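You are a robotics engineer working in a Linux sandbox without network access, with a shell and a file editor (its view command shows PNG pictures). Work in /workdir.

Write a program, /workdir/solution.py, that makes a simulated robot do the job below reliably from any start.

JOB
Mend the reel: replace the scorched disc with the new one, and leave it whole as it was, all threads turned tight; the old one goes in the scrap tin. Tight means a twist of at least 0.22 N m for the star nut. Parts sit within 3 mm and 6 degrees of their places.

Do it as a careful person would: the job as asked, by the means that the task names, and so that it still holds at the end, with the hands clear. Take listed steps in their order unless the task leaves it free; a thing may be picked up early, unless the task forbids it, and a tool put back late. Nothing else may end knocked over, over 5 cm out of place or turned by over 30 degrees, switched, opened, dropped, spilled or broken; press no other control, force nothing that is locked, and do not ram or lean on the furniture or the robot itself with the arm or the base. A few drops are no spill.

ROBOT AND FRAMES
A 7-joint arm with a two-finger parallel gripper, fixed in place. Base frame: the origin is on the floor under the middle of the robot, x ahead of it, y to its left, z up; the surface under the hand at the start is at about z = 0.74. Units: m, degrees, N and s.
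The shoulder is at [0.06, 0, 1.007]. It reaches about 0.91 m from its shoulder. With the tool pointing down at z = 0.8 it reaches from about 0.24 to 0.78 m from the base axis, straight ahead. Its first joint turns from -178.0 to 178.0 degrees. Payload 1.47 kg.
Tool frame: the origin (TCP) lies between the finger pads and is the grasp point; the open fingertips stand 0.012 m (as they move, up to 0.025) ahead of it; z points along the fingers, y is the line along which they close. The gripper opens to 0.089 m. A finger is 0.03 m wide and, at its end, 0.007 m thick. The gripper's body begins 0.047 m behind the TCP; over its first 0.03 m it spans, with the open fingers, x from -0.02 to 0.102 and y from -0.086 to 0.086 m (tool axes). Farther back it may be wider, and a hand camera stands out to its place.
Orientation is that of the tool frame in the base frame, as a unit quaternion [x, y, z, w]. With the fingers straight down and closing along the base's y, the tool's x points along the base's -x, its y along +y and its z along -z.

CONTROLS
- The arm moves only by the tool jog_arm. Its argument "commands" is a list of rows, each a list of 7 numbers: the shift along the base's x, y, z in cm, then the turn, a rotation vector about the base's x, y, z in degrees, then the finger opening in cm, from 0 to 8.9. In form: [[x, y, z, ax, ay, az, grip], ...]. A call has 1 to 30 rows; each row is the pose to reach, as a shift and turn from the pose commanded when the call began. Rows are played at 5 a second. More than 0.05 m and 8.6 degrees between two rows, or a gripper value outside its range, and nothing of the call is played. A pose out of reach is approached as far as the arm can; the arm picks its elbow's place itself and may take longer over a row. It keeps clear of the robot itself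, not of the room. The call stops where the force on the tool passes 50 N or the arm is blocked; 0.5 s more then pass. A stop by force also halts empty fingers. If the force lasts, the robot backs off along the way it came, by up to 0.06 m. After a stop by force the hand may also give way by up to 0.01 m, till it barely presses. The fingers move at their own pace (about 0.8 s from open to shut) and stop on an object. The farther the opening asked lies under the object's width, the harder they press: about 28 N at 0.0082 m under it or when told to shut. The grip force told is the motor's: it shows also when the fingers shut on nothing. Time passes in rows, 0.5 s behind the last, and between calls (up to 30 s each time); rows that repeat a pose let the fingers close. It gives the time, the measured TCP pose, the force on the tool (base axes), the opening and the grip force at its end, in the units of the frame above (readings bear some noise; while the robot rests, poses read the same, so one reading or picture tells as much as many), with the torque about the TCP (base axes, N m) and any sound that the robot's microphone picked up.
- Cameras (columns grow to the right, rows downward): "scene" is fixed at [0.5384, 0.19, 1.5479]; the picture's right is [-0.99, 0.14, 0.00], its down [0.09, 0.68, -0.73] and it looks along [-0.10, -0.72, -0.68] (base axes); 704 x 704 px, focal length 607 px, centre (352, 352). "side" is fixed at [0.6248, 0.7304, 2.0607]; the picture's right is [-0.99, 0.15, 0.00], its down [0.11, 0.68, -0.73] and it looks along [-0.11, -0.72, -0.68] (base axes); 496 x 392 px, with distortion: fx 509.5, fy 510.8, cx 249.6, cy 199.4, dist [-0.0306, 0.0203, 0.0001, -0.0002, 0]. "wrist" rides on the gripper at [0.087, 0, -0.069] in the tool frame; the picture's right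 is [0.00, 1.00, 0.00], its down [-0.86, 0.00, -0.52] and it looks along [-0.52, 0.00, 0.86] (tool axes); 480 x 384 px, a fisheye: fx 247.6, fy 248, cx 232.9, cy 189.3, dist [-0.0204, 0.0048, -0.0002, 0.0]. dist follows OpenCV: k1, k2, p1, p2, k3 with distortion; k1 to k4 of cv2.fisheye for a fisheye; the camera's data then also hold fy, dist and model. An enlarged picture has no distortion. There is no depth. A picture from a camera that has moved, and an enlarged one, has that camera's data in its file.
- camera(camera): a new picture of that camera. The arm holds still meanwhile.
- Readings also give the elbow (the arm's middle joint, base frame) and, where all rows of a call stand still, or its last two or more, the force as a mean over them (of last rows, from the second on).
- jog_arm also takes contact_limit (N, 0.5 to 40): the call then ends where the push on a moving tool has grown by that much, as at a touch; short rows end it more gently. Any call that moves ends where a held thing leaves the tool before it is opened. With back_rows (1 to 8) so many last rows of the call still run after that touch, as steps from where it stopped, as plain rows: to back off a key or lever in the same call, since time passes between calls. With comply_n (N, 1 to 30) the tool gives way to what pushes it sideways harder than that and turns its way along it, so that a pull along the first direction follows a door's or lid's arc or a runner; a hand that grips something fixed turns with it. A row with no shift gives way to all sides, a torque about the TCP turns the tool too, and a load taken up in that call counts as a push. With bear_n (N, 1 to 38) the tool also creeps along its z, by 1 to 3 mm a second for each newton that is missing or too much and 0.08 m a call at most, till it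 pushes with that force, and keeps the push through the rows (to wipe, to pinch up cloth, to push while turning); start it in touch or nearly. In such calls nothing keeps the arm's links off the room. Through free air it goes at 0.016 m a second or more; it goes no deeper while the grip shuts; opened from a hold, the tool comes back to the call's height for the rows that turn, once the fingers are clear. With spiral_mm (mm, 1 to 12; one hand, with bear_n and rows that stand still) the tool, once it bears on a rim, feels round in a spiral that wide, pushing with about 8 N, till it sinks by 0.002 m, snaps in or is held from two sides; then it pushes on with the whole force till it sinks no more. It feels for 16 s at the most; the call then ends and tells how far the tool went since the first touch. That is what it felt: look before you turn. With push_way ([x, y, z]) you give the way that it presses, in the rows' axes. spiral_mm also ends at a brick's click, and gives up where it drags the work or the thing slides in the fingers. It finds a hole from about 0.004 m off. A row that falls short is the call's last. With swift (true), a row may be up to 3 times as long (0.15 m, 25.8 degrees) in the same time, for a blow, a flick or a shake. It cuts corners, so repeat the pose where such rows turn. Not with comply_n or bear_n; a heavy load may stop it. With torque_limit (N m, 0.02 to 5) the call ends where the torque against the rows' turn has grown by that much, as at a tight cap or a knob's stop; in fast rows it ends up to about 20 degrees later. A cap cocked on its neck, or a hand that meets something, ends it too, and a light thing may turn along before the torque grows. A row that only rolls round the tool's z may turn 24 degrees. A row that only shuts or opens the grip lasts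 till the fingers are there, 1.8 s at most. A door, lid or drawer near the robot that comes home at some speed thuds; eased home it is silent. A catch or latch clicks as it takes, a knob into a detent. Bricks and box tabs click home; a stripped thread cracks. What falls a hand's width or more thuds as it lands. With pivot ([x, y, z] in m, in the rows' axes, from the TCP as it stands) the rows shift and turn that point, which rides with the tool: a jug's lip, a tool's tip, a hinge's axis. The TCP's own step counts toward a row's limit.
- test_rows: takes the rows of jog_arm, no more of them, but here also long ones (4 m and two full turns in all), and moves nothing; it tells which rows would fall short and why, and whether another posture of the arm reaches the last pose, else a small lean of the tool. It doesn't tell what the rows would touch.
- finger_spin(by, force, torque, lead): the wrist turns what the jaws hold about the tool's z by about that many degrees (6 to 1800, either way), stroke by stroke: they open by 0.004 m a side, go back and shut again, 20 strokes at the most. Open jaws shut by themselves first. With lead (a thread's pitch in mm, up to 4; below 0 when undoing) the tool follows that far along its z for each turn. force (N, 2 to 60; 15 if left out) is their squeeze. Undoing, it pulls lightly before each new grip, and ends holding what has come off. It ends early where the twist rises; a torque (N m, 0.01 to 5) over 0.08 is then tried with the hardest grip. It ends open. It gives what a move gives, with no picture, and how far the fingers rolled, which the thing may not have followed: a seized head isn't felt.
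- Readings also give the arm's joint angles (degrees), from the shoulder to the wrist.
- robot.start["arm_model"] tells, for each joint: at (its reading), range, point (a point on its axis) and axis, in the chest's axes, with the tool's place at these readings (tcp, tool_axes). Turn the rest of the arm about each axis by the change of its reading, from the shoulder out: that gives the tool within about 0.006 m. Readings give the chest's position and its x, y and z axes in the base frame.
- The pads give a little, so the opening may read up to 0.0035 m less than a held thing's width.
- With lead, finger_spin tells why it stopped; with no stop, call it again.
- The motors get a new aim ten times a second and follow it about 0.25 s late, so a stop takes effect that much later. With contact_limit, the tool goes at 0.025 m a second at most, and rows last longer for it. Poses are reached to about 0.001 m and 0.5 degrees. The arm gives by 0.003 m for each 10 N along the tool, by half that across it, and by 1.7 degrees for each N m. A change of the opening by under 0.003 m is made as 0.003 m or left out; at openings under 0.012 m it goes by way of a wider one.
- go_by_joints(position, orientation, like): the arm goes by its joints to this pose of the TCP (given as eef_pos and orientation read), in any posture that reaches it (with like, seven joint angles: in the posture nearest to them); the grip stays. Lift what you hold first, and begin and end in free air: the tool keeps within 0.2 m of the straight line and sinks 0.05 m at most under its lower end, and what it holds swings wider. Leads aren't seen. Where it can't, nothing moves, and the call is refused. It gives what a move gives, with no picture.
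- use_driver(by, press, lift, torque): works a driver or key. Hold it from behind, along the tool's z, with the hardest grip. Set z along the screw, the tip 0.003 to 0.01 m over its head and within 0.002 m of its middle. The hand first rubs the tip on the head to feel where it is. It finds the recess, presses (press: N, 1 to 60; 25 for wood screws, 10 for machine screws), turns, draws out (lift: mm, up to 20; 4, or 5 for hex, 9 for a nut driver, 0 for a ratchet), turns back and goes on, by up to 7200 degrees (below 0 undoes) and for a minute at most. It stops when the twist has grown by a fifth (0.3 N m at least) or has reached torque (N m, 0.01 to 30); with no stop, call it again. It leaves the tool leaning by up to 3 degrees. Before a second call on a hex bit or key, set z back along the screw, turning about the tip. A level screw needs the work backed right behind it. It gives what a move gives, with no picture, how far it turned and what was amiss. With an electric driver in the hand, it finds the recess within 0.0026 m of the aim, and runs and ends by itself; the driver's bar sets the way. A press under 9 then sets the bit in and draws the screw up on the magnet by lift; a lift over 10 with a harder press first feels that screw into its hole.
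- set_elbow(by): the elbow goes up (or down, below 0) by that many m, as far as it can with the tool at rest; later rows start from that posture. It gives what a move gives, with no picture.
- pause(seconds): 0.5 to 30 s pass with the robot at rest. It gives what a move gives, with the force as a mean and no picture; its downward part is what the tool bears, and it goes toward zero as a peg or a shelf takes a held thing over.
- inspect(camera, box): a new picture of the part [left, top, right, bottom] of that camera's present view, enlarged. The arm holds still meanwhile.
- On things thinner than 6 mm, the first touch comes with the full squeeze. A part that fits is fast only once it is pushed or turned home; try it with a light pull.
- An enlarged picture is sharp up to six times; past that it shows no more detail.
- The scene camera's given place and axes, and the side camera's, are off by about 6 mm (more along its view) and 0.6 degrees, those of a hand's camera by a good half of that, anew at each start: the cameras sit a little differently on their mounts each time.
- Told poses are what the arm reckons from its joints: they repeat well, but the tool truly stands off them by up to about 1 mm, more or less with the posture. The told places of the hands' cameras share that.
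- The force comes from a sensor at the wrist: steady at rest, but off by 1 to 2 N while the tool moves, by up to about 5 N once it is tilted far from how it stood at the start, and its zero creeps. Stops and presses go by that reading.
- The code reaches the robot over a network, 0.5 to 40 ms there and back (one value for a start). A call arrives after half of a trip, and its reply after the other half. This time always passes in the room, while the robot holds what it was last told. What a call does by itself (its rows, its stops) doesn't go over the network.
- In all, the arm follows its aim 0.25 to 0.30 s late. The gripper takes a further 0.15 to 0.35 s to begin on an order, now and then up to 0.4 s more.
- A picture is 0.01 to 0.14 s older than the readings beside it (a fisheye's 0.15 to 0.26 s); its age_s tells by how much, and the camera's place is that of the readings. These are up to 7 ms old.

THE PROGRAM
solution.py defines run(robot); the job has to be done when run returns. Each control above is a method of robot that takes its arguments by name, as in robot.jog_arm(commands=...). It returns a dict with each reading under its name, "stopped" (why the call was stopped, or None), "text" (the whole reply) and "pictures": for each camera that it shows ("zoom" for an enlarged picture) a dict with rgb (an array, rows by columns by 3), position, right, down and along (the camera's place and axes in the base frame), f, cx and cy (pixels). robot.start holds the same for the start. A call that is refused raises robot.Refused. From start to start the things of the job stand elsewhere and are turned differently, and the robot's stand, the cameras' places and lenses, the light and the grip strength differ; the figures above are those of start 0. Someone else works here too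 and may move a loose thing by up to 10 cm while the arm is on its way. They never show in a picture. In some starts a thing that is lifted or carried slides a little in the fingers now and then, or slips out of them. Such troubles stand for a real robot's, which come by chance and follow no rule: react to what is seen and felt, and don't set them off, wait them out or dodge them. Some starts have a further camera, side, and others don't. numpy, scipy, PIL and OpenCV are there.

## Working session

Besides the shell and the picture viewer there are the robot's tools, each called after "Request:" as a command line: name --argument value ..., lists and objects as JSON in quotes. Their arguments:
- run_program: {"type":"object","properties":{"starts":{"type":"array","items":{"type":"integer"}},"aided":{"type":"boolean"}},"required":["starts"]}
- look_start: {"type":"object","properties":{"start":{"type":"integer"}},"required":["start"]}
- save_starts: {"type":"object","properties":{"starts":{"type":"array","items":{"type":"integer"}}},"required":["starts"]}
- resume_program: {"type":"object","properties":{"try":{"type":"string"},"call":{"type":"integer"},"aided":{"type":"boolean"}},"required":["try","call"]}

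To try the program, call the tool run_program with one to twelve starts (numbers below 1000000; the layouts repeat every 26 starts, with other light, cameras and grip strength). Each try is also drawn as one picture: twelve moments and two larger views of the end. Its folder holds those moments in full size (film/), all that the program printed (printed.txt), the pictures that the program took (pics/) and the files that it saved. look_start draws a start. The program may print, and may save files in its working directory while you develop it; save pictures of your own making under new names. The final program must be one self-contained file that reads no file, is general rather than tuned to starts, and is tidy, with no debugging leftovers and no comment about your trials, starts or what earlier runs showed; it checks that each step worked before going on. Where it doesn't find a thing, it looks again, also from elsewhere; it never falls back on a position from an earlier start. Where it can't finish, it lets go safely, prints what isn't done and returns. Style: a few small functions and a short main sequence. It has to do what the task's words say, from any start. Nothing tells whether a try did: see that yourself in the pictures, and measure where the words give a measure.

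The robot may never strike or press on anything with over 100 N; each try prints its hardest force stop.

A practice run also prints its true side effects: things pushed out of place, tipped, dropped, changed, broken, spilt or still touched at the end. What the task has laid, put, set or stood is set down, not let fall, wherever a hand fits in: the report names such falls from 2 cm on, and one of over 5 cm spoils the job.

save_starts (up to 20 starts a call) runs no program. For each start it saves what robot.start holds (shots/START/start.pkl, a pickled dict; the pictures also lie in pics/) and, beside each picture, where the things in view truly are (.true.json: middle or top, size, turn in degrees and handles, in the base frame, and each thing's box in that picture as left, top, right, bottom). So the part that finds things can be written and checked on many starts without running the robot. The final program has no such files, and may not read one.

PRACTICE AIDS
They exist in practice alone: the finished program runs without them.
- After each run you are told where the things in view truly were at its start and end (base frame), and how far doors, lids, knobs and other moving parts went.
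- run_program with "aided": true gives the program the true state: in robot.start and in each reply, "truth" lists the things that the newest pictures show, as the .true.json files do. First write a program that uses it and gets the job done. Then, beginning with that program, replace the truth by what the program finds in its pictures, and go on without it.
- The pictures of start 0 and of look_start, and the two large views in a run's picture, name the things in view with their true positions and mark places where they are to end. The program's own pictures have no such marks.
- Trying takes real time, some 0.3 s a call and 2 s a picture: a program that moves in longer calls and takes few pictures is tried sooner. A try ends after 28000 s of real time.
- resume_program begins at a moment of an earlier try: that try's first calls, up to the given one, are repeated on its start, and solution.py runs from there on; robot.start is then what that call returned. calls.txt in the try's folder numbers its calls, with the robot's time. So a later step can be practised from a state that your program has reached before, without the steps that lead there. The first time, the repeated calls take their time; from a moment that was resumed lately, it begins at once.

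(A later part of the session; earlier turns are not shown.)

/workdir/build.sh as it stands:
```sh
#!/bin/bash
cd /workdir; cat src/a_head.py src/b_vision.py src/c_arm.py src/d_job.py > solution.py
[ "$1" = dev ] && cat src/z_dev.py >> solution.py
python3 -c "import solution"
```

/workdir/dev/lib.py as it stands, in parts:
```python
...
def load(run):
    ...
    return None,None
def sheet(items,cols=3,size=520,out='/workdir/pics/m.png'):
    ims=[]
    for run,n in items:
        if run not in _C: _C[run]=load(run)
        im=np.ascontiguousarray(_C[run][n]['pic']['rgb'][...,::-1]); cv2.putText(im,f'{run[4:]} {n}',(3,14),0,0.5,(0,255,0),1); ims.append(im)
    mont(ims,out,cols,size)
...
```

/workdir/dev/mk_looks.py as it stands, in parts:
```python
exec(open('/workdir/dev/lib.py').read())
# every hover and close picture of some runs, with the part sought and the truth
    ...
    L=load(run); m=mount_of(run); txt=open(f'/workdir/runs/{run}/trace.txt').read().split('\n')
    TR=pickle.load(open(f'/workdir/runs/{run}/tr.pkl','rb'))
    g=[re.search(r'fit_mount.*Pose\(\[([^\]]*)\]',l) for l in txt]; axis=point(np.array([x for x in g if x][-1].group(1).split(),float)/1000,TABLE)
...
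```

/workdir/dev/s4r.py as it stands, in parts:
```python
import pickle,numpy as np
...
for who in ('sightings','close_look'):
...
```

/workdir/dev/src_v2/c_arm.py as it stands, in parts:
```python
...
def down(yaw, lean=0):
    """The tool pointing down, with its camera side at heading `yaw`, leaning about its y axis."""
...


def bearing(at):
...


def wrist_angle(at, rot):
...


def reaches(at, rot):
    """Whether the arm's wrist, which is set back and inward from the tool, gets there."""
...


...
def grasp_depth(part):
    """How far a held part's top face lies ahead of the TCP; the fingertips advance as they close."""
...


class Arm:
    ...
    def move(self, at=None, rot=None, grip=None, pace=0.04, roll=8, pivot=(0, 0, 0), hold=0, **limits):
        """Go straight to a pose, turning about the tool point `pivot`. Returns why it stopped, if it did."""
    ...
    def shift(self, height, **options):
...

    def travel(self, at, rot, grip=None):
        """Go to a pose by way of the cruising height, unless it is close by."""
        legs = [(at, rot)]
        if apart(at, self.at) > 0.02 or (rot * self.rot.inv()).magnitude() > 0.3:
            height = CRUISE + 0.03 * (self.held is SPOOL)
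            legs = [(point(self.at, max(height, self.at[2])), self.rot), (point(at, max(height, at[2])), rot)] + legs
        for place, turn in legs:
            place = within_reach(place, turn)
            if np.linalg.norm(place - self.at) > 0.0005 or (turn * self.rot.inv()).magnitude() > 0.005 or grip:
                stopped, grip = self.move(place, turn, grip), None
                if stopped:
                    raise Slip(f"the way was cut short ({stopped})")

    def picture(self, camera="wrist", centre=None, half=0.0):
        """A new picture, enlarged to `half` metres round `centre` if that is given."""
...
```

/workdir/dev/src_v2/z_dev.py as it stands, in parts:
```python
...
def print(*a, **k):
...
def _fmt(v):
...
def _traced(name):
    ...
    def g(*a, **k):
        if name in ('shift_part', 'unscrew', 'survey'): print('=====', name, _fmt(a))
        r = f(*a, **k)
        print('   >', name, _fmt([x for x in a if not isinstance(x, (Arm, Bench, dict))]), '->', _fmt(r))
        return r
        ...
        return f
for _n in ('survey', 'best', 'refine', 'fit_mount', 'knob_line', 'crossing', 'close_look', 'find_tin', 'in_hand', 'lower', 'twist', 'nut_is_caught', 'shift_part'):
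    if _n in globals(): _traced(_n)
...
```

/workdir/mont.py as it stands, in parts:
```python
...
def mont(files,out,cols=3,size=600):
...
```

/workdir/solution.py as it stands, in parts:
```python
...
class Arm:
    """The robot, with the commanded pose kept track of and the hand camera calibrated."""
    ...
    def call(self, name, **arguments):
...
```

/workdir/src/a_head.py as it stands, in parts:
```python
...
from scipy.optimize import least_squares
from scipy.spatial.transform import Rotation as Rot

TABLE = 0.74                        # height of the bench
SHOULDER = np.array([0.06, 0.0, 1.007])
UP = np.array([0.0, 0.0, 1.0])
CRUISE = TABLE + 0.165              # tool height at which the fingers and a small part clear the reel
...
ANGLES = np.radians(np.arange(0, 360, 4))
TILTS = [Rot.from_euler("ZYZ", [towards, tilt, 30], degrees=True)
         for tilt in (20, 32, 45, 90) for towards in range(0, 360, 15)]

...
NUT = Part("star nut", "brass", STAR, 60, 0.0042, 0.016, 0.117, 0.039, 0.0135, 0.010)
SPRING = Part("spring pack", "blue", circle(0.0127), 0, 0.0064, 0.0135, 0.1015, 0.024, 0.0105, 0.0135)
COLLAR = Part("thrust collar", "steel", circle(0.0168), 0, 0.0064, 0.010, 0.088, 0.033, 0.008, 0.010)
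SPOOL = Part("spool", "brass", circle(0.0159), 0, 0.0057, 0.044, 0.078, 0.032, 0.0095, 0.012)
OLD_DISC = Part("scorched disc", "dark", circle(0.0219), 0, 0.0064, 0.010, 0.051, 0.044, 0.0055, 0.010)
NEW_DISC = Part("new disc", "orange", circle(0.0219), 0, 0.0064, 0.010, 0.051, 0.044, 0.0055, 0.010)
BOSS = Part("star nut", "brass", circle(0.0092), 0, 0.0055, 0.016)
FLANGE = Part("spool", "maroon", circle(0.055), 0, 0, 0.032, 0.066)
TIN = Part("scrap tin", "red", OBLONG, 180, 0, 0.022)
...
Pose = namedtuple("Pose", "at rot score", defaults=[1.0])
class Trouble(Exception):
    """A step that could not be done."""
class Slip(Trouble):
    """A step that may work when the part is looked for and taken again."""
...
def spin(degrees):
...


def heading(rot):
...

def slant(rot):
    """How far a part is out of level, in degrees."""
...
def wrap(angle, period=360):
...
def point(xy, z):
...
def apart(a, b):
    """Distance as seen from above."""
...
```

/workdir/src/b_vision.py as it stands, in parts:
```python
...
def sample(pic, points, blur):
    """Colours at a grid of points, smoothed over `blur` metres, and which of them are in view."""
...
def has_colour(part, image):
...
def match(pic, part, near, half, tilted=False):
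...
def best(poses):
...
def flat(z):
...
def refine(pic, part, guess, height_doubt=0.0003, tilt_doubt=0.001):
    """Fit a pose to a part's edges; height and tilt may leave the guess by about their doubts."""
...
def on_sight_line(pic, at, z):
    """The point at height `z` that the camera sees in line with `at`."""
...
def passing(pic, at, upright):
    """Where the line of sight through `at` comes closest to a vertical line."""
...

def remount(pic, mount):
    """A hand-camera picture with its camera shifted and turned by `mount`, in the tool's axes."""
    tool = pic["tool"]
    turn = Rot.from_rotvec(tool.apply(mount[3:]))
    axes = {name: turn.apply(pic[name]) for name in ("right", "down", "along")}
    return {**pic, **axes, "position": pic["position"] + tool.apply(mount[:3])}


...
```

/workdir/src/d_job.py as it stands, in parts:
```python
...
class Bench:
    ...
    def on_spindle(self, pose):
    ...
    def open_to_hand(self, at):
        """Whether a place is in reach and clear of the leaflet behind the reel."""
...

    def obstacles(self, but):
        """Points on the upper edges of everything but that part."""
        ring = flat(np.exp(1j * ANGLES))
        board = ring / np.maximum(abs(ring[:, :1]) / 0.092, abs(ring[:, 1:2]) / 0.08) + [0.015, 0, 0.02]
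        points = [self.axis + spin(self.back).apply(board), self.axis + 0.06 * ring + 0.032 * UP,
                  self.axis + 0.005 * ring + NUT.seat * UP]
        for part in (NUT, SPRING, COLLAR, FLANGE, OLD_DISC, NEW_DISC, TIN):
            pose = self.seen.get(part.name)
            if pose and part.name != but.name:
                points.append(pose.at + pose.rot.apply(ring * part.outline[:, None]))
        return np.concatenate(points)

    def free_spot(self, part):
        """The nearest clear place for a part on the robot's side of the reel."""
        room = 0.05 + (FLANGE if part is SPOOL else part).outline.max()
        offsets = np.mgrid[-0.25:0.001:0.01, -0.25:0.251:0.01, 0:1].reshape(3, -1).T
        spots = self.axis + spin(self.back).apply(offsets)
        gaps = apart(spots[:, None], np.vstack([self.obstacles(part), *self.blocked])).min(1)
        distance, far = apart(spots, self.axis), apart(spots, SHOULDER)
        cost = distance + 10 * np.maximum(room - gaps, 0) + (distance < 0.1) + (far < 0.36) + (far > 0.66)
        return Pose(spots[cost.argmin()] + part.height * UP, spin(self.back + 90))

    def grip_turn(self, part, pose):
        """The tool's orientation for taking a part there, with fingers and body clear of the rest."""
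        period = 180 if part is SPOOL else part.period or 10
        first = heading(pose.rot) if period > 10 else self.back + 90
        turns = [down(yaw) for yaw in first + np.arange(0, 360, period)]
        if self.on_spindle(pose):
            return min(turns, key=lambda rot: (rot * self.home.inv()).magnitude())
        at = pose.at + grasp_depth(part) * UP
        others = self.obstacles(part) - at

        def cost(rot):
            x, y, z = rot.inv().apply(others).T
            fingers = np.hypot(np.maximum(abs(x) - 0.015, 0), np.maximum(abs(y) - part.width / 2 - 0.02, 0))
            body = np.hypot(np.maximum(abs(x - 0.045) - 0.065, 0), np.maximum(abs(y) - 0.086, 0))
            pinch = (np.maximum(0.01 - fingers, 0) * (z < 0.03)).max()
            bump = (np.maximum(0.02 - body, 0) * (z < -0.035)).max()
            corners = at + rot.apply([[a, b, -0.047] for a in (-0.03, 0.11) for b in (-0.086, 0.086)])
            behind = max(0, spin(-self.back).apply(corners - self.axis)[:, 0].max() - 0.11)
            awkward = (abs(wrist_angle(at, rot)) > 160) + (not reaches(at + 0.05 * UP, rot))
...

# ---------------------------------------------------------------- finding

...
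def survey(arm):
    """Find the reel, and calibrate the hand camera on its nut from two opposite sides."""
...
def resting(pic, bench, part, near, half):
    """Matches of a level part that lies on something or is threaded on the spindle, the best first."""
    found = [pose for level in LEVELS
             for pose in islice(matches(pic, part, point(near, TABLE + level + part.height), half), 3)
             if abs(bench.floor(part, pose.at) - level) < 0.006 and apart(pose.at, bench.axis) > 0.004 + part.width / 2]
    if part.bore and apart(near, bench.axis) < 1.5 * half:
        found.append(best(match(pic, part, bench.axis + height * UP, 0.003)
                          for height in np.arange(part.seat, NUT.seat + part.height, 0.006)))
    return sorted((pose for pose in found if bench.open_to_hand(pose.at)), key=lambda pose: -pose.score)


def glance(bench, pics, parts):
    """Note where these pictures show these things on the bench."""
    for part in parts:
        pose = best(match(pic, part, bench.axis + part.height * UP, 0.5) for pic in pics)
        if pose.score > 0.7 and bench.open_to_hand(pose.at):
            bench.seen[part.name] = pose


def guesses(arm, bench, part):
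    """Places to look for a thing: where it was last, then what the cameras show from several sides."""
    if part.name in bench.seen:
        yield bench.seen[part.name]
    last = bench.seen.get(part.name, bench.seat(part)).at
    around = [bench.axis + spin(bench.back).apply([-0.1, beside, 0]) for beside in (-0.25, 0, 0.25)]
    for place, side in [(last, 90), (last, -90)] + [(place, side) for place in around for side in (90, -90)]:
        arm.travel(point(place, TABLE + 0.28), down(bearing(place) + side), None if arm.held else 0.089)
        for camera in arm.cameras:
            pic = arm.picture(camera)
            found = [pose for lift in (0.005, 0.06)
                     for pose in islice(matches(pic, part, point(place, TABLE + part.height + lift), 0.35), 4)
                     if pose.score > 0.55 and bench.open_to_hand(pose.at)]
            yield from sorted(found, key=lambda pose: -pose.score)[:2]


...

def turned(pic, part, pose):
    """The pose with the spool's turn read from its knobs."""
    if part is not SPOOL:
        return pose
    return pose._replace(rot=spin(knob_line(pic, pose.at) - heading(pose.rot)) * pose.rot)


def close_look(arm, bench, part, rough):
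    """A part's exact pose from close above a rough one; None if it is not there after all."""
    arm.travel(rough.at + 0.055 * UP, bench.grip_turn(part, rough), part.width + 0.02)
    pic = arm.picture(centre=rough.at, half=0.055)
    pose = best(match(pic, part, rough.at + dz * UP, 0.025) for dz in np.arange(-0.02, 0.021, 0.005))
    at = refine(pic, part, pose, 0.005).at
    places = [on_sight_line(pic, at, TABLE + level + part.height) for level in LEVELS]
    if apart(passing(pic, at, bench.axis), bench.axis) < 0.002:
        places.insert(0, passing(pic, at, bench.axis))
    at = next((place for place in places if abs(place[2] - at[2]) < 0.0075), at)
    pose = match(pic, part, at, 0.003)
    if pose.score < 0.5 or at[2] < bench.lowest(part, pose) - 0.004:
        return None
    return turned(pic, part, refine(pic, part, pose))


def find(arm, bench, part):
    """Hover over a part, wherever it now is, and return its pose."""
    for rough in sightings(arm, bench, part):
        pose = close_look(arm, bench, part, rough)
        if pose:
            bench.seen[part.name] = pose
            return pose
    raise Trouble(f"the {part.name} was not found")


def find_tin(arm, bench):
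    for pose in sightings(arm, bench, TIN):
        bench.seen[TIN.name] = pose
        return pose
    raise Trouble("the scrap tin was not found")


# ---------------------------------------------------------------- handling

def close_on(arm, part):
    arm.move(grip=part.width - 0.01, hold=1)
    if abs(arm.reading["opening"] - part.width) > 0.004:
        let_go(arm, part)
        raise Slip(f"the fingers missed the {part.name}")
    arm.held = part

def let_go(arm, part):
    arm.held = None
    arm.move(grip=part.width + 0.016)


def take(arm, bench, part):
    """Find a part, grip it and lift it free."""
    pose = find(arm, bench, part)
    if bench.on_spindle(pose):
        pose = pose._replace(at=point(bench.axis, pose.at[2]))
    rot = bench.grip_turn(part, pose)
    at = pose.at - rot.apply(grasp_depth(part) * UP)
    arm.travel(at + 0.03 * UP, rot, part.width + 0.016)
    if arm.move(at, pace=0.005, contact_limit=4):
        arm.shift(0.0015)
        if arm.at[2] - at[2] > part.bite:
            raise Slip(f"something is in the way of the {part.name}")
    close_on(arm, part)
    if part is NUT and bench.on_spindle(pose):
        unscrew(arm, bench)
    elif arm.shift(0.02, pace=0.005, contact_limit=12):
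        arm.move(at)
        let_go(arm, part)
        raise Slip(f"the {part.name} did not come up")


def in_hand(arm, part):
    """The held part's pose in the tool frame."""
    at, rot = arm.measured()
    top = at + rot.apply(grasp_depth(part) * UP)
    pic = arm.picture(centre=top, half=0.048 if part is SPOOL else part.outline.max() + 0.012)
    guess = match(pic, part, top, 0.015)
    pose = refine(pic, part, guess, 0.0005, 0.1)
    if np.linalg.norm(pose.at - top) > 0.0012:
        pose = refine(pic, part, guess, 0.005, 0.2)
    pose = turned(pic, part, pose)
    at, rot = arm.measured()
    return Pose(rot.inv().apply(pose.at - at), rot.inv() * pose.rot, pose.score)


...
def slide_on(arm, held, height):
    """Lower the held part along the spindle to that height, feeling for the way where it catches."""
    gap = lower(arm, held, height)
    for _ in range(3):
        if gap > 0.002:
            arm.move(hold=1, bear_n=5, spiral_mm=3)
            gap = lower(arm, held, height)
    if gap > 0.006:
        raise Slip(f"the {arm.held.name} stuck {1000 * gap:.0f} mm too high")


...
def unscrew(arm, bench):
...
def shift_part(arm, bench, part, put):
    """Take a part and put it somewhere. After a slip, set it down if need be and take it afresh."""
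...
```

```bash
cd /workdir; ls runs/016_start10 runs/016_start7; sed -i "s#TR=pickle.load(open(f'/workdir/runs/{run}/tr.pkl','rb'))#TR=pickle.load(open(f'/workdir/runs/{run}/tr.pkl','rb')) if glob.glob(f'/workdir/runs/{run}/tr.pkl') else []#" dev/mk_looks.py
python3 dev/mk_looks.py dev/looks.pkl $(cd runs; ls -d 017_*)
export OMP_NUM_THREADS=1; time (python3 dev/s4.py 0 & python3 dev/s4.py 1; wait); python3 dev/s4r.py
```

```text
runs/016_start10:
calls.txt
film
film.png
log.pkl
pics
printed.txt
solution.py
trace.txt

runs/016_start7:
calls.txt
film
film.png
log.pkl
pics
printed.txt
solution.py
trace.txt
444
sight new disc table   8 good [0.91 0.93 0.94] bad [0.02 0.18 0.54]
sight new disc spindle 13 good [0.62 0.67 0.74] bad [0.28 0.31 0.33]
sight reel spo table   15 good [0.92 0.97 0.98] bad [0.34 0.39 0.43]
sight reel spo spindle 19 good [0.6  0.7  0.77] bad [0.36 0.4  0.46]
sight scorched table   7 good [0.89 0.93 0.94] bad [0.03 0.17 0.2 ]
sight scorched spindle 7 good [0.51 0.55 0.63] bad [0.23 0.31 0.34]
sight spring p table   15 good [0.79 0.83 0.86] bad [0.02 0.06 0.15]
sight spring p spindle 16 good [0.66 0.73 0.78] bad [0.02 0.03 0.38]
sight star nut table   15 good [0.87 0.89 0.91] bad [0.32 0.34 0.38]
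sight star nut spindle 14 good [0.86 0.9  0.92] bad [0.3  0.33 0.35]
sight thrust c table   17 good [0.68 0.91 0.96] bad [0.09 0.2  0.48]
sight thrust c spindle 15 good [0.73 0.78 0.83] bad [0.24 0.28 0.37]
close new disc table   7 good [0.9  0.93 0.94] bad [0.02 0.03 0.1 ] ref [0.38 0.47 0.61] badref [0.29 0.34 0.38] err [1.14 1.99 0.13]
close new disc spindle 13 good [0.51 0.54 0.6 ] bad [0.02 0.05 0.09] ref [0.42 0.53 0.66] badref [0.28 0.32 0.39] err [1.21 2.38 1.59]
close reel spo table   14 good [0.97 0.98 0.98] bad [0.2  0.24 0.29] ref [0.44 0.53 0.56] badref [0.28 0.33 0.35] err [1.01 1.62 0.13]
close reel spo spindle 14 good [0.61 0.65 0.72] bad [0.09 0.15 0.3 ] ref [0.44 0.51 0.59] badref [0.3  0.33 0.37] err [0.95 1.76 2.21]
close scorched table   7 good [0.86 0.9  0.94] bad [0.01 0.05 0.11] ref [0.39 0.45 0.48] badref [0.32 0.33 0.42] err [3.29 3.72 3.93]
close scorched spindle 7 good [0.54 0.57 0.63] bad [0.1  0.13 0.16] ref [0.53 0.63 0.69] badref [0.27 0.28 0.32] err [0.83 1.84 1.47]
close spring p table   15 good [0.74 0.8  0.88] bad [0.04 0.22 0.3 ] ref [0.41 0.73 0.84] badref [0.27 0.32 0.37] err [1.01 1.68 0.42]
close spring p spindle 16 good [0.57 0.69 0.77] bad [0.05 0.33 0.44] ref [0.58 0.65 0.71] badref [0.24 0.31 0.36] err [1.07 2.48 1.36]
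close star nut table   15 good [0.77 0.82 0.87] bad [0.09 0.12 0.14] ref [0.57 0.65 0.69] badref [0.27 0.36 0.41] err [1.12 1.15 0.09]
close star nut spindle 14 good [0.75 0.85 0.87] bad [0.   0.13 0.38] ref [0.55 0.77 0.88] badref [0.   0.32 0.38] err [0.8  1.99 1.6 ]
close thrust c table   16 good [0.59 0.85 0.96] bad [0.04 0.12 0.2 ] ref [0.54 0.67 0.85] badref [0.24 0.33 0.38] err [0.93 1.7  0.09]
close thrust c spindle 15 good [0.61 0.72 0.78] bad [0.02 0.07 0.14] ref [0.33 0.49 0.55] badref [0.27 0.33 0.38] err [1.08 3.06 2.49]
{'run': '017_start14', 'n': 183, 'who': 'close_look', 'name': 'reel spool', 'spindle': np.True_, 'off': 0.14, 'tilt': 0, 'good': 0, 'bad': 0.54, 'badat': array([  40.89, -154.55,  -34.  ]), 'br': 0.32, 'be': array([  40.07, -153.54,  -33.97]), 'bm': 0.54}
{'run': '017_start14', 'n': 192, 'who': 'sightings', 'name': 'reel spool', 'spindle': np.True_, 'off': 0.16, 'tilt': 0, 'good': 0, 'bad': 0.43, 'badat': array([  27.08, -138.11,  -34.  ])}
{'run': '017_start14', 'n': 197, 'who': 'close_look', 'name': 'reel spool', 'spindle': np.True_, 'off': 0.13, 'tilt': 0, 'good': 0, 'bad': 0.51, 'badat': array([  37.55, -155.04,  -34.  ]), 'br': 0.31, 'be': array([  37.39, -155.3 ,  -33.98]), 'bm': 0.51}
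{'run': '017_start14', 'n': 206, 'who': 'sightings', 'name': 'reel spool', 'spindle': np.True_, 'off': 0.16, 'tilt': 0, 'good': 0, 'bad': 0.42, 'badat': array([  19.7 , -163.97,  -34.  ])}
{'run': '017_start14', 'n': 211, 'who': 'close_look', 'name': 'reel spool', 'spindle': np.True_, 'off': 0.17, 'tilt': 0, 'good': 0, 'bad': 0.5, 'badat': array([  13.63, -168.01,  -34.  ]), 'br': 0.28, 'be': array([  12.9 , -166.09,  -33.99]), 'bm': 0.5}
{'run': '017_start14', 'n': 218, 'who': 'sightings', 'name': 'reel spool', 'spindle': np.True_, 'off': 0.18, 'tilt': 0, 'good': 0, 'bad': 0.41, 'badat': array([  15.36, -163.9 ,  -34.  ])}
{'run': '017_start14', 'n': 221, 'who': 'close_look', 'name': 'reel spool', 'spindle': np.True_, 'off': 0.18, 'tilt': 0, 'good': 0, 'bad': 0.46, 'badat': array([   9.07, -166.36,  -34.  ]), 'br': 0.31, 'be': array([  11.82, -166.17,  -33.99]), 'bm': 0.46}
{'run': '017_start14', 'n': 231, 'who': 'close_look', 'name': 'reel spool', 'spindle': np.True_, 'off': 0.17, 'tilt': 0, 'good': 0, 'bad': 0.46, 'badat': array([   7.96, -165.16,  -34.  ]), 'br': 0.26, 'be': array([   8.05, -162.32,  -33.99]), 'bm': 0.46}
{'run': '017_start14', 'n': 238, 'who': 'sightings', 'name': 'reel spool', 'spindle': np.True_, 'off': 0.17, 'tilt': 0, 'good': 0, 'bad': 0.4, 'badat': array([  11.33, -162.67,  -34.  ])}
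{'run': '017_start14', 'n': 241, 'who': 'close_look', 'name': 'reel spool', 'spindle': np.True_, 'off': 0.17, 'tilt': 0, 'good': 0, 'bad': 0.49, 'badat': array([  10.56, -167.8 ,  -34.  ]), 'br': 0.38, 'be': array([  13.28, -167.  ,  -33.99]), 'bm': 0.49}
{'run': '017_start14', 'n': 248, 'who': 'sightings', 'name': 'reel spool', 'spindle': np.True_, 'off': 0.18, 'tilt': 0, 'good': 0, 'bad': 0.4, 'badat': array([  11.84, -163.79,  -34.  ])}
{'run': '017_start14', 'n': 251, 'who': 'close_look', 'name': 'reel spool', 'spindle': np.True_, 'off': 0.17, 'tilt': 0, 'good': 0, 'bad': 0.49, 'badat': array([   8.59, -165.23,  -34.  ]), 'br': 0.33, 'be': array([  11.19, -165.13,  -33.99]), 'bm': 0.49}
{'run': '017_start14', 'n': 264, 'who': 'close_look', 'name': 'reel spool', 'spindle': np.True_, 'off': 0.15, 'tilt': 0, 'good': 0, 'bad': 0.5, 'badat': array([  23.42, -132.48,  -34.  ]), 'br': 0.3, 'be': array([  25.11, -134.06,  -33.98]), 'bm': 0.5}
{'run': '017_start15', 'n': 184, 'who': 'close_look', 'name': 'reel spool', 'spindle': np.True_, 'off': 0.14, 'tilt': 0, 'good': 0, 'bad': 0.56, 'badat': array([  19.8 , -134.95,  -34.  ]), 'br': 0.37, 'be': array([  18.81, -133.84,  -34.  ]), 'bm': 0.56}
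{'run': '017_start15', 'n': 193, 'who': 'sightings', 'name': 'reel spool', 'spindle': np.True_, 'off': 0.14, 'tilt': 0, 'good': 0, 'bad': 0.44, 'badat': array([   5.85, -122.29,  -34.  ])}
{'run': '017_start15', 'n': 198, 'who': 'close_look', 'name': 'reel spool', 'spindle': np.True_, 'off': 0.12, 'tilt': 0, 'good': 0, 'bad': 0.59, 'badat': array([  20.14, -135.57,  -34.  ]), 'br': 0.32, 'be': array([  19.04, -134.56,  -33.97]), 'bm': 0.59}
{'run': '017_start15', 'n': 207, 'who': 'sightings', 'name': 'reel spool', 'spindle': np.True_, 'off': 0.14, 'tilt': 0, 'good': 0, 'bad': 0.43, 'badat': array([   1.58, -122.39,  -34.  ])}
{'run': '017_start15', 'n': 212, 'who': 'close_look', 'name': 'reel spool', 'spindle': np.True_, 'off': 0.12, 'tilt': 0, 'good': 0, 'bad': 0.56, 'badat': array([  18.68, -131.22,  -34.  ]), 'br': 0.36, 'be': array([  17.02, -131.19,  -33.97]), 'bm': 0.56}
{'run': '017_start15', 'n': 221, 'who': 'sightings', 'name': 'reel spool', 'spindle': np.True_, 'off': 0.13, 'tilt': 0, 'good': 0, 'bad': 0.44, 'badat': array([  14.49, -142.12,  -34.  ])}
{'run': '017_start15', 'n': 226, 'who': 'close_look', 'name': 'reel spool', 'spindle': np.True_, 'off': 0.15, 'tilt': 0, 'good': 0, 'bad': 0.51, 'badat': array([   1.54, -152.97,  -34.  ]), 'br': 0.34, 'be': array([   0.48, -152.07,  -33.98]), 'bm': 0.51}
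{'run': '017_start15', 'n': 235, 'who': 'sightings', 'name': 'reel spool', 'spindle': np.True_, 'off': 0.15, 'tilt': 0, 'good': 0, 'bad': 0.43, 'badat': array([   6.66, -122.98,  -34.  ])}
{'run': '017_start15', 'n': 240, 'who': 'close_look', 'name': 'reel spool', 'spindle': np.True_, 'off': 0.12, 'tilt': 0, 'good': 0, 'bad': 0.5, 'badat': array([ -10.59, -127.24,  -34.  ]), 'br': 0.36, 'be': array([  -9.81, -127.39,  -34.  ]), 'bm': 0.5}
{'run': '017_start15', 'n': 249, 'who': 'sightings', 'name': 'reel spool', 'spindle': np.True_, 'off': 0.12, 'tilt': 0, 'good': 0, 'bad': 0.47, 'badat': array([  1.16, -45.69,  -2.  ])}
{'run': '017_start15', 'n': 254, 'who': 'close_look', 'name': 'reel spool', 'spindle': np.True_, 'off': 0.13, 'tilt': 0, 'good': 0, 'bad': 0.48, 'badat': array([  -7.95, -125.9 ,  -34.  ]), 'br': 0.31, 'be': array([  -7.84, -125.08,  -33.99]), 'bm': 0.48}
real	0m55.671s
user	1m28.601s
sys	0m5.679s
```

```bash
cd /workdir; cat > dev/s5.py <<'E'
exec(open('/workdir/dev/lib.py').read())
ims=[]
for s in range(26):
    st=pickle.load(open(f'shots/{s}/start.pkl','rb')); pics=st['pictures']
    T={}
    for f in glob.glob(f'shots/{s}/pics/*.true.json')+glob.glob(f'shots/{s}/*.true.json'):
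        j=json.load(open(f)); j=j if isinstance(j,list) else j.get('things',j.get('truth'))
        for t in j: T[t['name']]=t
    ax=point(T['reel spool']['centre'],TABLE); back=bearing(ax)+wrap(T['reel spool']['yaw']+90-bearing(ax),180)
    g=np.arange(-.5,.5,.004); X,Y=np.meshgrid(-g,-g,indexing='ij'); pl=ax+spin(back).apply(np.stack([X,Y,0*X],-1).reshape(-1,3)).reshape(*X.shape,3)
    out=np.zeros((*X.shape,3))
    for c in ('wrist','side','scene'):
        if c in pics:
            im,seen=sample(pics[c],pl,.001); out[seen]=im[seen]
    out=np.ascontiguousarray(out[...,::-1].astype(np.uint8)); far=apart(pl,SHOULDER)
    reg=((X<=0)&(X>=-.25)&(abs(Y)<=.25)&(far>.36)&(far<.66)).astype(np.uint8)
    cv2.drawContours(out,cv2.findContours(reg,0,1)[0],-1,(0,255,0),1); cv2.putText(out,'%d %d'%(s,back-bearing(ax)),(3,14),0,.5,(0,0,255),1); ims.append(out)
mont(ims,'pics/m.png',7,250)
E
python3 dev/s5.py
```

```text
(no output)
```

View /workdir/pics/m.png

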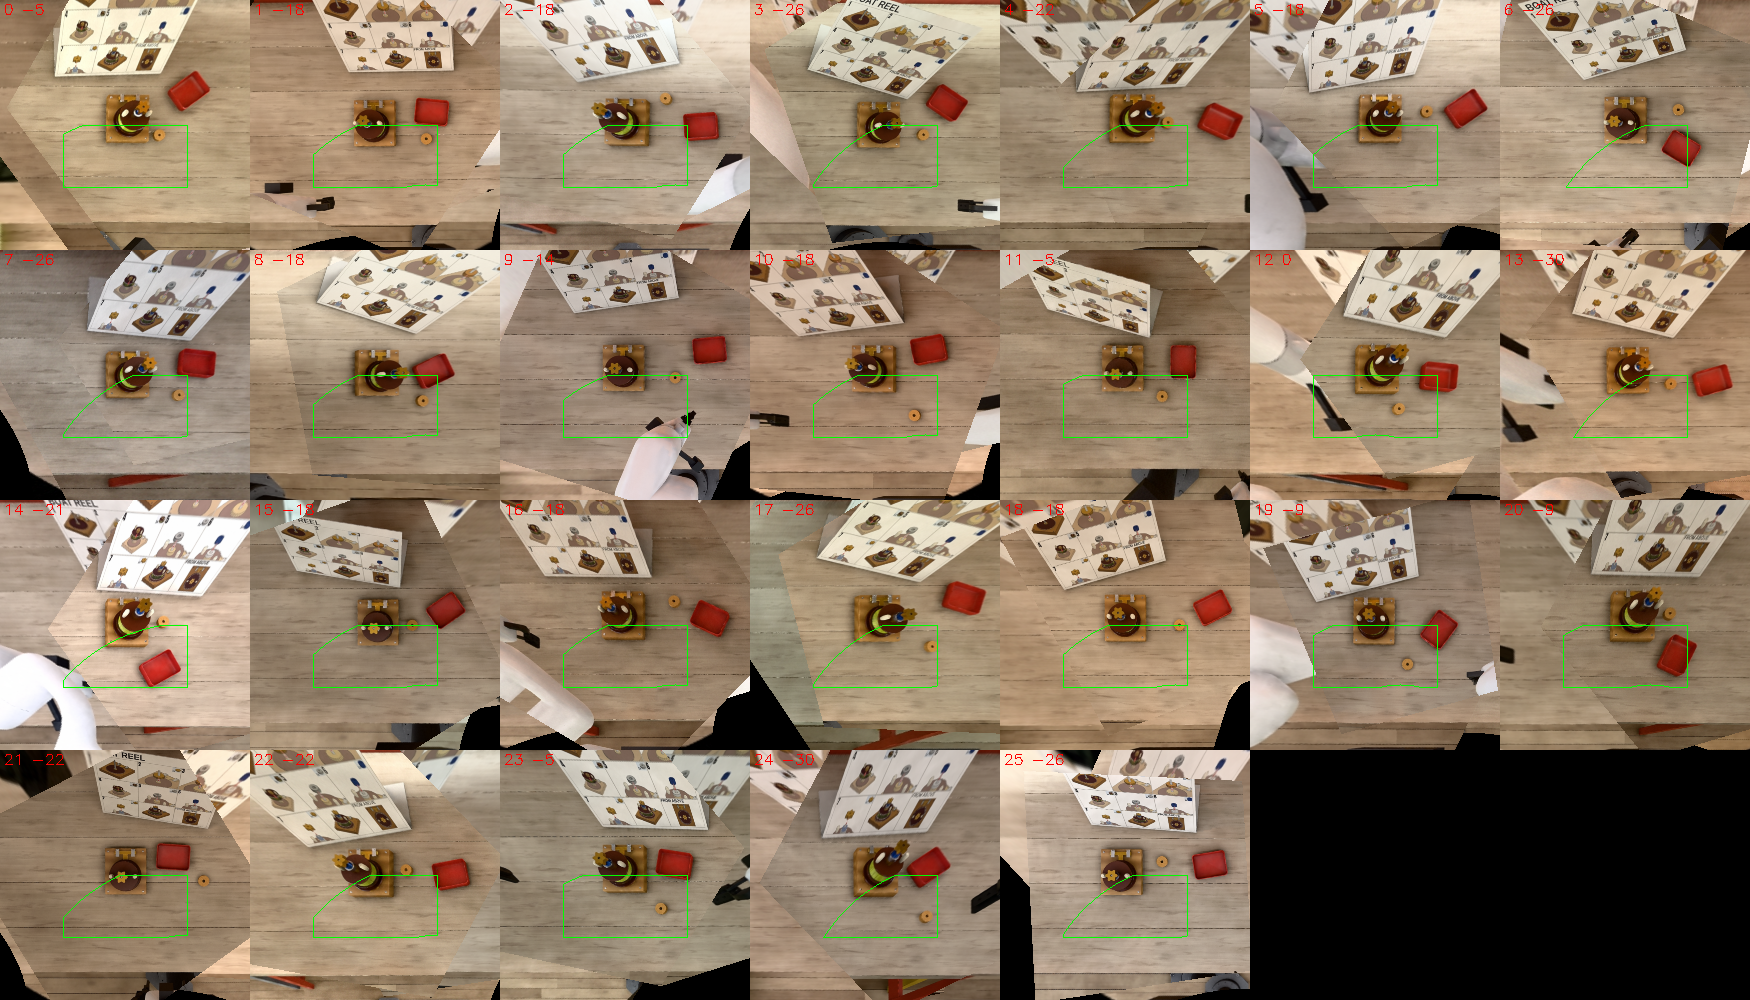

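```bash
cd /workdir; python3 - <<'E'
p='src/d_job.py'; s=open(p).read()

a=s.index('    def obstacles('); b=s.index('# ---------------------------------------------------------------- finding')
s=s[:a]+'''    def obstacles(self, but):
        """Points on the upper edges of everything but that part."""
        ring = flat(np.exp(1j * ANGLES))
        board = ring / np.maximum(abs(ring[:, :1]) / 0.092, abs(ring[:, 1:2]) / 0.08) + [0.015, 0, 0.02]
        points = [self.axis + spin(self.back).apply(board), self.axis + 0.06 * ring + 0.032 * UP,
                  self.axis + 0.005 * ring + NUT.seat * UP]
        for part in (NUT, SPRING, COLLAR, SPOOL, OLD_DISC, NEW_DISC, TIN):
            if part.name in self.seen and part.name != but.name:
                edges = [ring * part.outline[:, None]]
                if part is SPOOL:
                    edges += [0.055 * ring - 0.012 * UP] + [0.007 * ring + [x, 0, 0.012] for x in (-0.04, 0.04)]
                points.append(self.seen[part.name].at + self.seen[part.name].rot.apply(np.vstack(edges)))
        return np.vstack(points)

    def free_spot(self, part, room=0.05):
        """The nearest place on the robot's side of the reel with that much room round the part."""
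        room += (FLANGE if part is SPOOL else part).outline.max()
        offsets = np.mgrid[-0.28:0.001:0.01, -0.3:0.301:0.01, 0:1].reshape(3, -1).T
        spots = self.axis + spin(self.back).apply(offsets)
        gaps = cdist(spots[:, :2], np.vstack([self.obstacles(part), *self.blocked])[:, :2]).min(1)
        distance, far = apart(spots, self.axis), apart(spots, SHOULDER)
        cost = distance + 10 * np.maximum(room - gaps, 0) + (distance < 0.1) + (far < 0.36) + (far > 0.66)
        return Pose(spots[cost.argmin()] + part.height * UP, spin(self.back + 90))

    def clearest(self, part, at, turns):
        """Of these orientations of the tool round a part, the one that keeps it clearest of the rest."""
        others = self.obstacles(part) - at

        def cost(rot):
            x, y, z = rot.inv().apply(others).T
            fingers = np.hypot(np.maximum(abs(x) - 0.015, 0), np.maximum(abs(y) - part.width / 2 - 0.02, 0))
            body = np.hypot(np.maximum(abs(x - 0.045) - 0.065, 0), np.maximum(abs(y) - 0.086, 0))
            pinch = (np.maximum(0.01 - fingers, 0) * (z < 0.025)).max()
            bump = (np.maximum(0.02 - body, 0) * (z < -0.035)).max()
            corners = at + rot.apply([[a, b, -0.047] for a in (-0.03, 0.11) for b in (-0.086, 0.086)])
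            behind = max(0, spin(-self.back).apply(corners - self.axis)[:, 0].max() - 0.11)
            awkward = (abs(wrist_angle(at, rot)) > 160) + (not reaches(at + 0.05 * UP, rot))
            unusual = 0.005 * (180 - slant(rot) + (rot * self.home.inv()).magnitude())
            return 20 * (pinch + bump) + behind + awkward + unusual

        return min(turns, key=cost)

    def grip_turn(self, part, pose):
        """The tool's orientation for taking a part there."""
        period = 180 if part is SPOOL or 10 < slant(pose.rot) < 170 else part.period or 10
        yaws = (heading(pose.rot) if period > 10 else self.back + 90) + np.arange(0, 360, period)
        if self.on_spindle(pose):
            return down(min(yaws, key=lambda yaw: abs(wrap(yaw - heading(self.home)))))
        at = pose.at + grasp_depth(part) * UP
        leans = [0] if reaches(at + 0.05 * UP, self.home) else range(-24, 25, 2)
        return self.clearest(part, at, [down(yaw, lean) for yaw in yaws for lean in leans])


'''+s[b:]

s=s.replace('''    return sorted((pose for pose in found if bench.open_to_hand(pose.at)), key=lambda pose: -pose.score)
''','''    found = [pose for pose in found if bench.open_to_hand(pose.at) and (part is not SPOOL or on_flange(pic, pose.at))]
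    return sorted(found, key=lambda pose: -pose.score)
''')

a=s.index('            pic = arm.picture(camera)\n            found = [pose for lift'); b=s.index('def turned(')
s=s[:a]+'''            found = resting(arm.picture(camera), bench, part, place, 0.35)
            yield from (pose for pose in found[:2] if pose.score > 0.45)


def sightings(arm, bench, part):
    """Hover over each guess in turn, and yield the rough poses of what may be the thing."""
    for guess in guesses(arm, bench, part):
        rot = bench.grip_turn(arm.held or part, guess)
        arm.travel(point(guess.at, max(guess.at[2] + 0.11, CRUISE)), rot, None if arm.held else 0.089)
        pic = arm.picture(centre=guess.at, half=0.11)
        yield from (turned(pic, part, pose) for pose in resting(pic, bench, part, guess.at, 0.09)[:2] if pose.score > 0.3)


'''+s[b:]

a=s.index('def close_look('); b=s.index('# ---------------------------------------------------------------- handling')
s=s[:a]+'''def close_look(arm, bench, part, rough):
    """A level part's exact pose, from close above a rough one."""
    arm.travel(rough.at + 0.055 * UP, bench.grip_turn(part, rough), part.width + 0.02)
    pic = arm.picture(centre=rough.at, half=0.055)
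    pose = best([rough._replace(score=0), *resting(pic, bench, part, rough.at, 0.025)])
    if bench.on_spindle(pose) and pose.score:
        pose = match(pic, part, passing(pic, pose.at, bench.axis), 0.003)
    elif part is NUT and match(pic, BOSS, pose.at, 0.008).score > 0.5:
        star = refine(pic, NUT, match(pic, NUT, pose.at + (NUT.wall - NUT.height) * UP, 0.008))
        return Pose(star.at - NUT.wall * UP, star.rot * Rot.from_euler("ZX", [30, 180], degrees=True), pose.score)
    return turned(pic, part, refine(pic, part, pose))._replace(score=pose.score)


def side_look(arm, bench, part, rough, side):
    """The pose of a part that leans or stands on edge, from a look at a slant."""
    rot = down(bearing(rough.at) + side)
    arm.travel(point(rough.at + rot.apply([0.09, 0, 0]), CRUISE + 0.01), rot, 0.089)
    near = rough.at + (part.width / 2 - part.height) * UP
    pic = arm.picture(centre=near, half=0.05)
    pose = match(pic, part, near, 0.025, tilted=True)
    tilt = np.radians(slant(pose.rot))
    at = on_sight_line(pic, pose.at, rough.at[2] - part.height + part.width / 2 * np.sin(tilt) + part.wall * np.cos(tilt))
    return Pose(at, pose.rot * spin(-30), pose.score)


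def find(arm, bench, part):
    """Hover over a part, wherever and however it now lies, and return its pose."""
    for rough in sightings(arm, bench, part):
        pose = close_look(arm, bench, part, rough)
        if pose.score < 0.7 and part is not SPOOL and not bench.on_spindle(rough):
            tilted = best(side_look(arm, bench, part, rough, side) for side in (90, 135, -135, -90))
            pose = tilted if tilted.score > max(0.7, pose.score) else pose
        if pose.score > 0.45:
            bench.seen[part.name] = pose
            return pose
    raise Trouble(f"the {part.name} was not found")


def find_tin(arm, bench):
    for pose in sightings(arm, bench, TIN):
        if pose.score > 0.5:
            bench.seen[TIN.name] = pose
            return pose
    raise Trouble("the scrap tin was not found")


'''+s[b:]

a=s.index('def take('); b=s.index('def in_hand(')
s=s[:a]+'''def grasp(arm, part, at, rot):
    """Lower the open fingers to a pose, or as far as they go, and close them on the part."""
    arm.travel(at + 0.03 * UP, rot, part.width + 0.016)
    if arm.move(at, pace=0.005, contact_limit=4):
        arm.shift(0.0015)
    close_on(arm, part)


def tip_flat(arm, bench, part, pose):
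    """Carry a part that leans, stands on edge or lies upside down to a clear spot, and tip it over there."""
    part, tilt = part._replace(width=2 * part.outline.max(), bite=0.004), slant(pose.rot)
    middle = grasp_depth(part) * UP
    rot = bench.grip_turn(part, pose) * Rot.from_euler("y", -10 * (tilt > 170), degrees=True)
    leans = (72, 45) if tilt > 170 else (45,) if tilt > 60 else (0,)
    aside = 0.006 * (tilt < 60) * spin(heading(pose.rot)).apply([1, 0, 0])
    grasp(arm, part, pose.at - pose.rot.apply(part.wall / 2 * UP) + aside - rot.apply(middle), rot)
    spot = bench.free_spot(part, 0.1)
    yaw = heading(bench.clearest(part, spot.at, [down(bearing(spot.at) + side, 72) for side in (90, -90)]))
    arm.travel(spot.at + 0.05 * UP, down(yaw))
    for lean in leans:
        if not arm.held:
            arm.swing(down(yaw), middle)
            close_on(arm, part)
            arm.shift(0.01)
        arm.swing(down(yaw, lean), middle)
        arm.shift(-0.06, pace=0.005, contact_limit=3)
        let_go(arm, part, 0.008)
    bench.seen[part.name] = spot
    arm.shift(0.06)
    arm.swing(down(yaw), middle)


def take(arm, bench, part):
    """Find a part, grip it and lift it free."""
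    pose = find(arm, bench, part)
    if slant(pose.rot) > 10:
        tip_flat(arm, bench, part, pose)
        raise Slip(f"the {part.name} had to be tipped flat")
    if bench.on_spindle(pose):
        pose = pose._replace(at=point(bench.axis, pose.at[2]))
    rot = bench.grip_turn(part, pose)
    grasp(arm, part, pose.at - rot.apply(grasp_depth(part) * UP), rot)
    at = arm.at
    if part is NUT and bench.on_spindle(pose):
        unscrew(arm, bench)
    elif arm.shift(0.02, pace=0.005, contact_limit=12):
        arm.move(at)
        let_go(arm, part)
        raise Slip(f"the {part.name} did not come up")


'''+s[b:]
s=s.replace('''def let_go(arm, part):
    arm.held = None
    arm.move(grip=part.width + 0.016)''','''def let_go(arm, part, play=0.016):
    arm.held = None
    arm.move(grip=part.width + play)''')
s=s.replace("        if gap > 0.002:\n","        if gap > 0.0012:\n")
open(p,'w').write(s)

p='src/c_arm.py'; s=open(p).read()
s=s.replace('''    def travel(self''','''    def swing(self, rot, pivot):
        """Turn the tool about its point `pivot`."""
        if self.move(self.at + self.rot.apply(pivot) - rot.apply(pivot), rot, pivot=pivot, contact_limit=15):
            raise Slip("the hand had no room to lean")

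    def travel(self''')
open(p,'w').write(s)

p='src/b_vision.py'; s=open(p).read()
s=s.replace('''def remount(''','''def on_flange(pic, hub):
    """Whether the spool's maroon flange is seen round that place."""
    image, seen = sample(pic, hub + flat(0.028 * np.exp(1j * ANGLES))[None] - SPOOL.wall * UP, 0.001)
    return (has_colour(FLANGE, image) & seen).mean() > 0.3


def remount(''')
open(p,'w').write(s)
p='src/a_head.py'; s=open(p).read()
s=s.replace("from scipy.spatial.transform","from scipy.spatial.distance import cdist\nfrom scipy.spatial.transform").replace("(20, 32, 45, 90)","(22, 34, 46, 89)")
open(p,'w').write(s)
E
cat > dev/s6.py <<'E'
exec(open('/workdir/dev/lib.py').read())
D=pickle.load(open('dev/looks.pkl','rb'))
def top_of(t,name): c=t['centre']; return np.array([c[0],c[1],t['foot_top_z'][1]-(0.012 if name=='reel spool' else 0)])
fl=[];bo=[];other=[]
for d in D:
    if d['name'] not in('reel spool','star nut'): continue
    pic={**d['pic'],'rgb':cv2.imdecode(d['pic']['rgb'],1)}; t=d['state'][d['name']]; top=top_of(t,d['name'])
    if d['name']=='reel spool':
        near=apart(top,d['p'])<.03
        if not near: top=on_sight_line(pic,top_of(d['state']['new disc'],''),.784)
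        image,seen=sample(pic,top+flat(0.028*np.exp(1j*ANGLES))[None]-SPOOL.wall*UP,.001); (fl if near else other).append((has_colour(FLANGE,image)&seen).mean())
    elif d['who']=='close_look' and apart(top,d['p'])<.03: bo.append((t['tilt'],round(float(match(pic,BOSS,top,.008).score),2),apart(top,d['axis'])<.005))
print(np.sort(fl),np.sort(other)); print([b[:2] for b in sorted(bo) if not b[2]])
E
python3 dev/s6.py
```

```text
[0.62 0.62 0.64 0.64 0.7  0.72 0.73 0.73 0.73 0.73 0.73 0.74 0.76 0.77 0.78 0.78 0.78 0.79 0.81 0.87 0.87 0.87 0.88 0.89 0.89 0.9  0.91 0.92 0.92 0.92 0.93 0.93 0.93 0.93 0.93 0.93 0.93 0.93 0.94
 0.94 0.94 0.94 0.94 0.94 0.96 0.96 1.   1.   1.   1.   1.   1.   1.   1.   1.   1.   1.   1.   1.  ] [0. 0. 0. 0. 0. 0. 0. 0. 0. 0. 0. 0. 0. 0. 0. 0. 0. 0. 0. 0. 0. 0. 0. 0. 0. 0. 0. 0. 0. 0. 0. 0. 0.]
[(0, 0.09), (0, 0.11), (0, 0.11), (0, 0.11), (0, 0.12), (0, 0.12), (0, 0.12), (0, 0.12), (0, 0.12), (0, 0.12), (0, 0.12), (0, 0.13), (0, 0.13), (0, 0.16), (0, 0.16), (176, 0.57), (176, 0.58), (176, 0.59), (176, 0.59), (176, 0.59), (176, 0.61), (176, 0.61), (178, 0.58), (178, 0.58), (178, 0.59), (178, 0.6), (178, 0.6), (178, 0.6), (178, 0.61), (178, 0.61), (178, 0.61), (178, 0.61), (178, 0.62), (178, 0.62), (178, 0.62), (178, 0.62), (178, 0.62), (178, 0.62), (178, 0.62), (178, 0.64), (178, 0.64), (178, 0.64), (180, 0.61), (180, 0.61), (180, 0.62), (180, 0.62), (180, 0.63), (180, 0.64), (180, 0.66), (180, 0.66), (180, 0.66), (180, 0.69), (180, 0.71), (180, 0.71), (180, 0.72), (180, 0.78)]
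```

```bash
cd /workdir; python3 - <<'E'
p='src/d_job.py'; s=open(p).read()
s=s.replace("match(pic, BOSS, pose.at, 0.008).score > 0.5","match(pic, BOSS, pose.at, 0.008).score > 0.37")
s=s.replace('''    part, tilt = part._replace(width=2 * part.outline.max(), bite=0.004), slant(pose.rot)
''','''    tilt = slant(pose.rot)
    part = part._replace(width=2 * part.outline.max(), bite=0.002 if tilt > 170 else 0.005)
''')
s=s.replace('''            arm.swing(down(yaw), middle)
            close_on(arm, part)
            arm.shift(0.01)''','''            arm.swing(down(yaw), middle)
            arm.shift(-0.004)
            close_on(arm, part)
            arm.shift(0.012)''')
open(p,'w').write(s)
p='src/z_dev.py'; s=open(p).read()
s=s.replace("for _n in ('survey', 'best', 'refine', 'fit_mount', 'knob_line', 'crossing', 'close_look',","for _n in ('survey', 'resting', 'fit_mount', 'knob_line', 'side_look', 'close_look',")
s=s.replace("        print('   >', name,","        print('   >', name,").replace("'->', _fmt(r))","'->', _fmt(r[:2] if name == 'resting' else r))")
open(p,'w').write(s)
E
cat > dev/x_odd.py <<'E'


_NAMES = {'spool': 'reel spool'}
def _truth(arm, part):
    for cam in ('wrist', 'scene', 'side'):
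        if cam not in arm.cameras: continue
        for t in arm.call('camera', camera=cam)['truth']:
            if t['name'] == _NAMES.get(part.name, part.name): return t
def _tell(arm, bench, part):
    t = _truth(arm, part)
    return 'unseen' if t is None else f"{np.round(spin(-bench.back).apply(np.array(t['centre']) - bench.axis) * 1000)} tilt {t['tilt']}"
def _make(arm, bench, part, kind, rng):
    pose = find(arm, bench, part)
    if kind == 'flip':
        star = Pose(pose.at - .0165 * UP, pose.rot * Rot.from_euler("ZX", [30, 180], degrees=True))
        star = star._replace(at=star.at + .005 * UP)
        return tip_flat(arm, bench, part, star)
    if kind == 'edge':
        p = part._replace(width=2 * part.outline.max(), bite=0.002); mid = grasp_depth(p) * UP
        rot = bench.grip_turn(part, pose._replace(rot=pose.rot * spin(30))) * Rot.from_euler('y', -12, degrees=True)
        grasp(arm, p, pose.at - part.wall / 2 * UP + .0005 * UP - rot.apply(mid), rot)
        spot = bench.free_spot(part, .1)
        yaw = heading(bench.clearest(p, spot.at, [down(bearing(spot.at) + side, 72) for side in (90, -90)])) + rng.uniform(-15, 15)
        arm.travel(spot.at + 0.05 * UP, down(yaw)); arm.swing(down(yaw, 74), mid); arm.shift(-0.06, pace=0.005, contact_limit=3)
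        let_go(arm, p, .003); arm.swing(down(yaw), mid); arm.shift(-.004); close_on(arm, p); arm.shift(.02)
        spot = bench.free_spot(part, rng.uniform(.02, .06))
        arm.travel(spot.at + 0.06 * UP, down(bearing(spot.at) + rng.uniform(-150, 150))); arm.shift(-0.06, pace=0.005, contact_limit=3)
        let_go(arm, p); arm.shift(.06); bench.seen[part.name] = spot
        return
    take(arm, bench, part)
    r = part.outline.max(); side = rng.choice([-1, 1])
    if kind == 'lean':
        off = [-0.075 - rng.uniform(.1, .6) * r - .04 * (part is SPOOL), rng.uniform(-.06, .06), .02]; rot = down(bench.back + 180 * (side > 0) + 20 * side * (side > 0))
        if rng.random() < .5 and part is not SPOOL: off = [rng.uniform(-.06, .03), 0.08 + rng.uniform(.1, .6) * r, .02]; rot = bench.home
        if part is SPOOL: rot = bench.home
    elif kind == 'flange':
        a = rng.uniform(-35, 35); off = spin(a).apply([-rng.uniform(.018 + r, .046), 0, .066]); rot = down(bench.back + a + 179)
    elif kind == 'ratchet':
        a = rng.uniform(-70, 70); off = spin(a).apply([-.036, 0, .041]); rot = down(bench.back + a)
    at = bench.axis + spin(bench.back).apply(off) + part.height * UP
    if abs(wrist_angle(at, rot)) > 160: rot = spin(180) * rot
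    arm.travel(at + (grasp_depth(part) + .02) * UP, rot); arm.shift(-.03, pace=.005, contact_limit=3)
    let_go(arm, part); arm.shift(.05); bench.seen[part.name] = Pose(point(at, TABLE + part.height), spin(0))
_PLAN = [(NUT, ['flip', 'edge', 'flange', 'lean']), (SPRING, ['edge', 'flange', 'edge']), (COLLAR, ['edge', 'lean', 'flange']), (SPOOL, ['lean']), (OLD_DISC, ['edge', 'lean', 'ratchet']), (NEW_DISC, ['edge', 'lean', 'ratchet'])]
def _job(robot):
    arm = Arm(robot); bench = survey(arm)
    glance(bench, robot.start["pictures"].values(), (TIN, NEW_DISC))
    rng = np.random.default_rng(int(abs(robot.start['eef_pos'][0]) * 1e5))
    for part, kinds in _PLAN:
        if part is not NEW_DISC: shift_part(arm, bench, part, park)
        for kind in kinds:
            try:
                print('#### make', part.name, kind); _make(arm, bench, part, kind, rng)
                arm.travel(point(arm.at, CRUISE + .02), down(heading(arm.rot)), .089); a = _tell(arm, bench, part); n = _STATE['n']
                bench.seen[part.name] = Pose(point(bench.seen[part.name].at + rng.uniform(-.04, .04, 3), TABLE + part.height), spin(0))
                print('#### recover', part.name, kind, a); shift_part(arm, bench, part, park)
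                _print(n, '-', _STATE['n'], part.name, kind, a, '=>', _tell(arm, bench, part))
            except Trouble as e:
                _print(_STATE['n'], 'FAILED', part.name, kind, e, _tell(arm, bench, part))
                if arm.held: arm.shift(-.2, pace=.005, contact_limit=3); let_go(arm, arm.held)
                arm.shift(.06); break
_run = _job
E
./build.sh dev; cat dev/x_odd.py >> solution.py; python3 -c "import solution"
```

```text
(no output)
```

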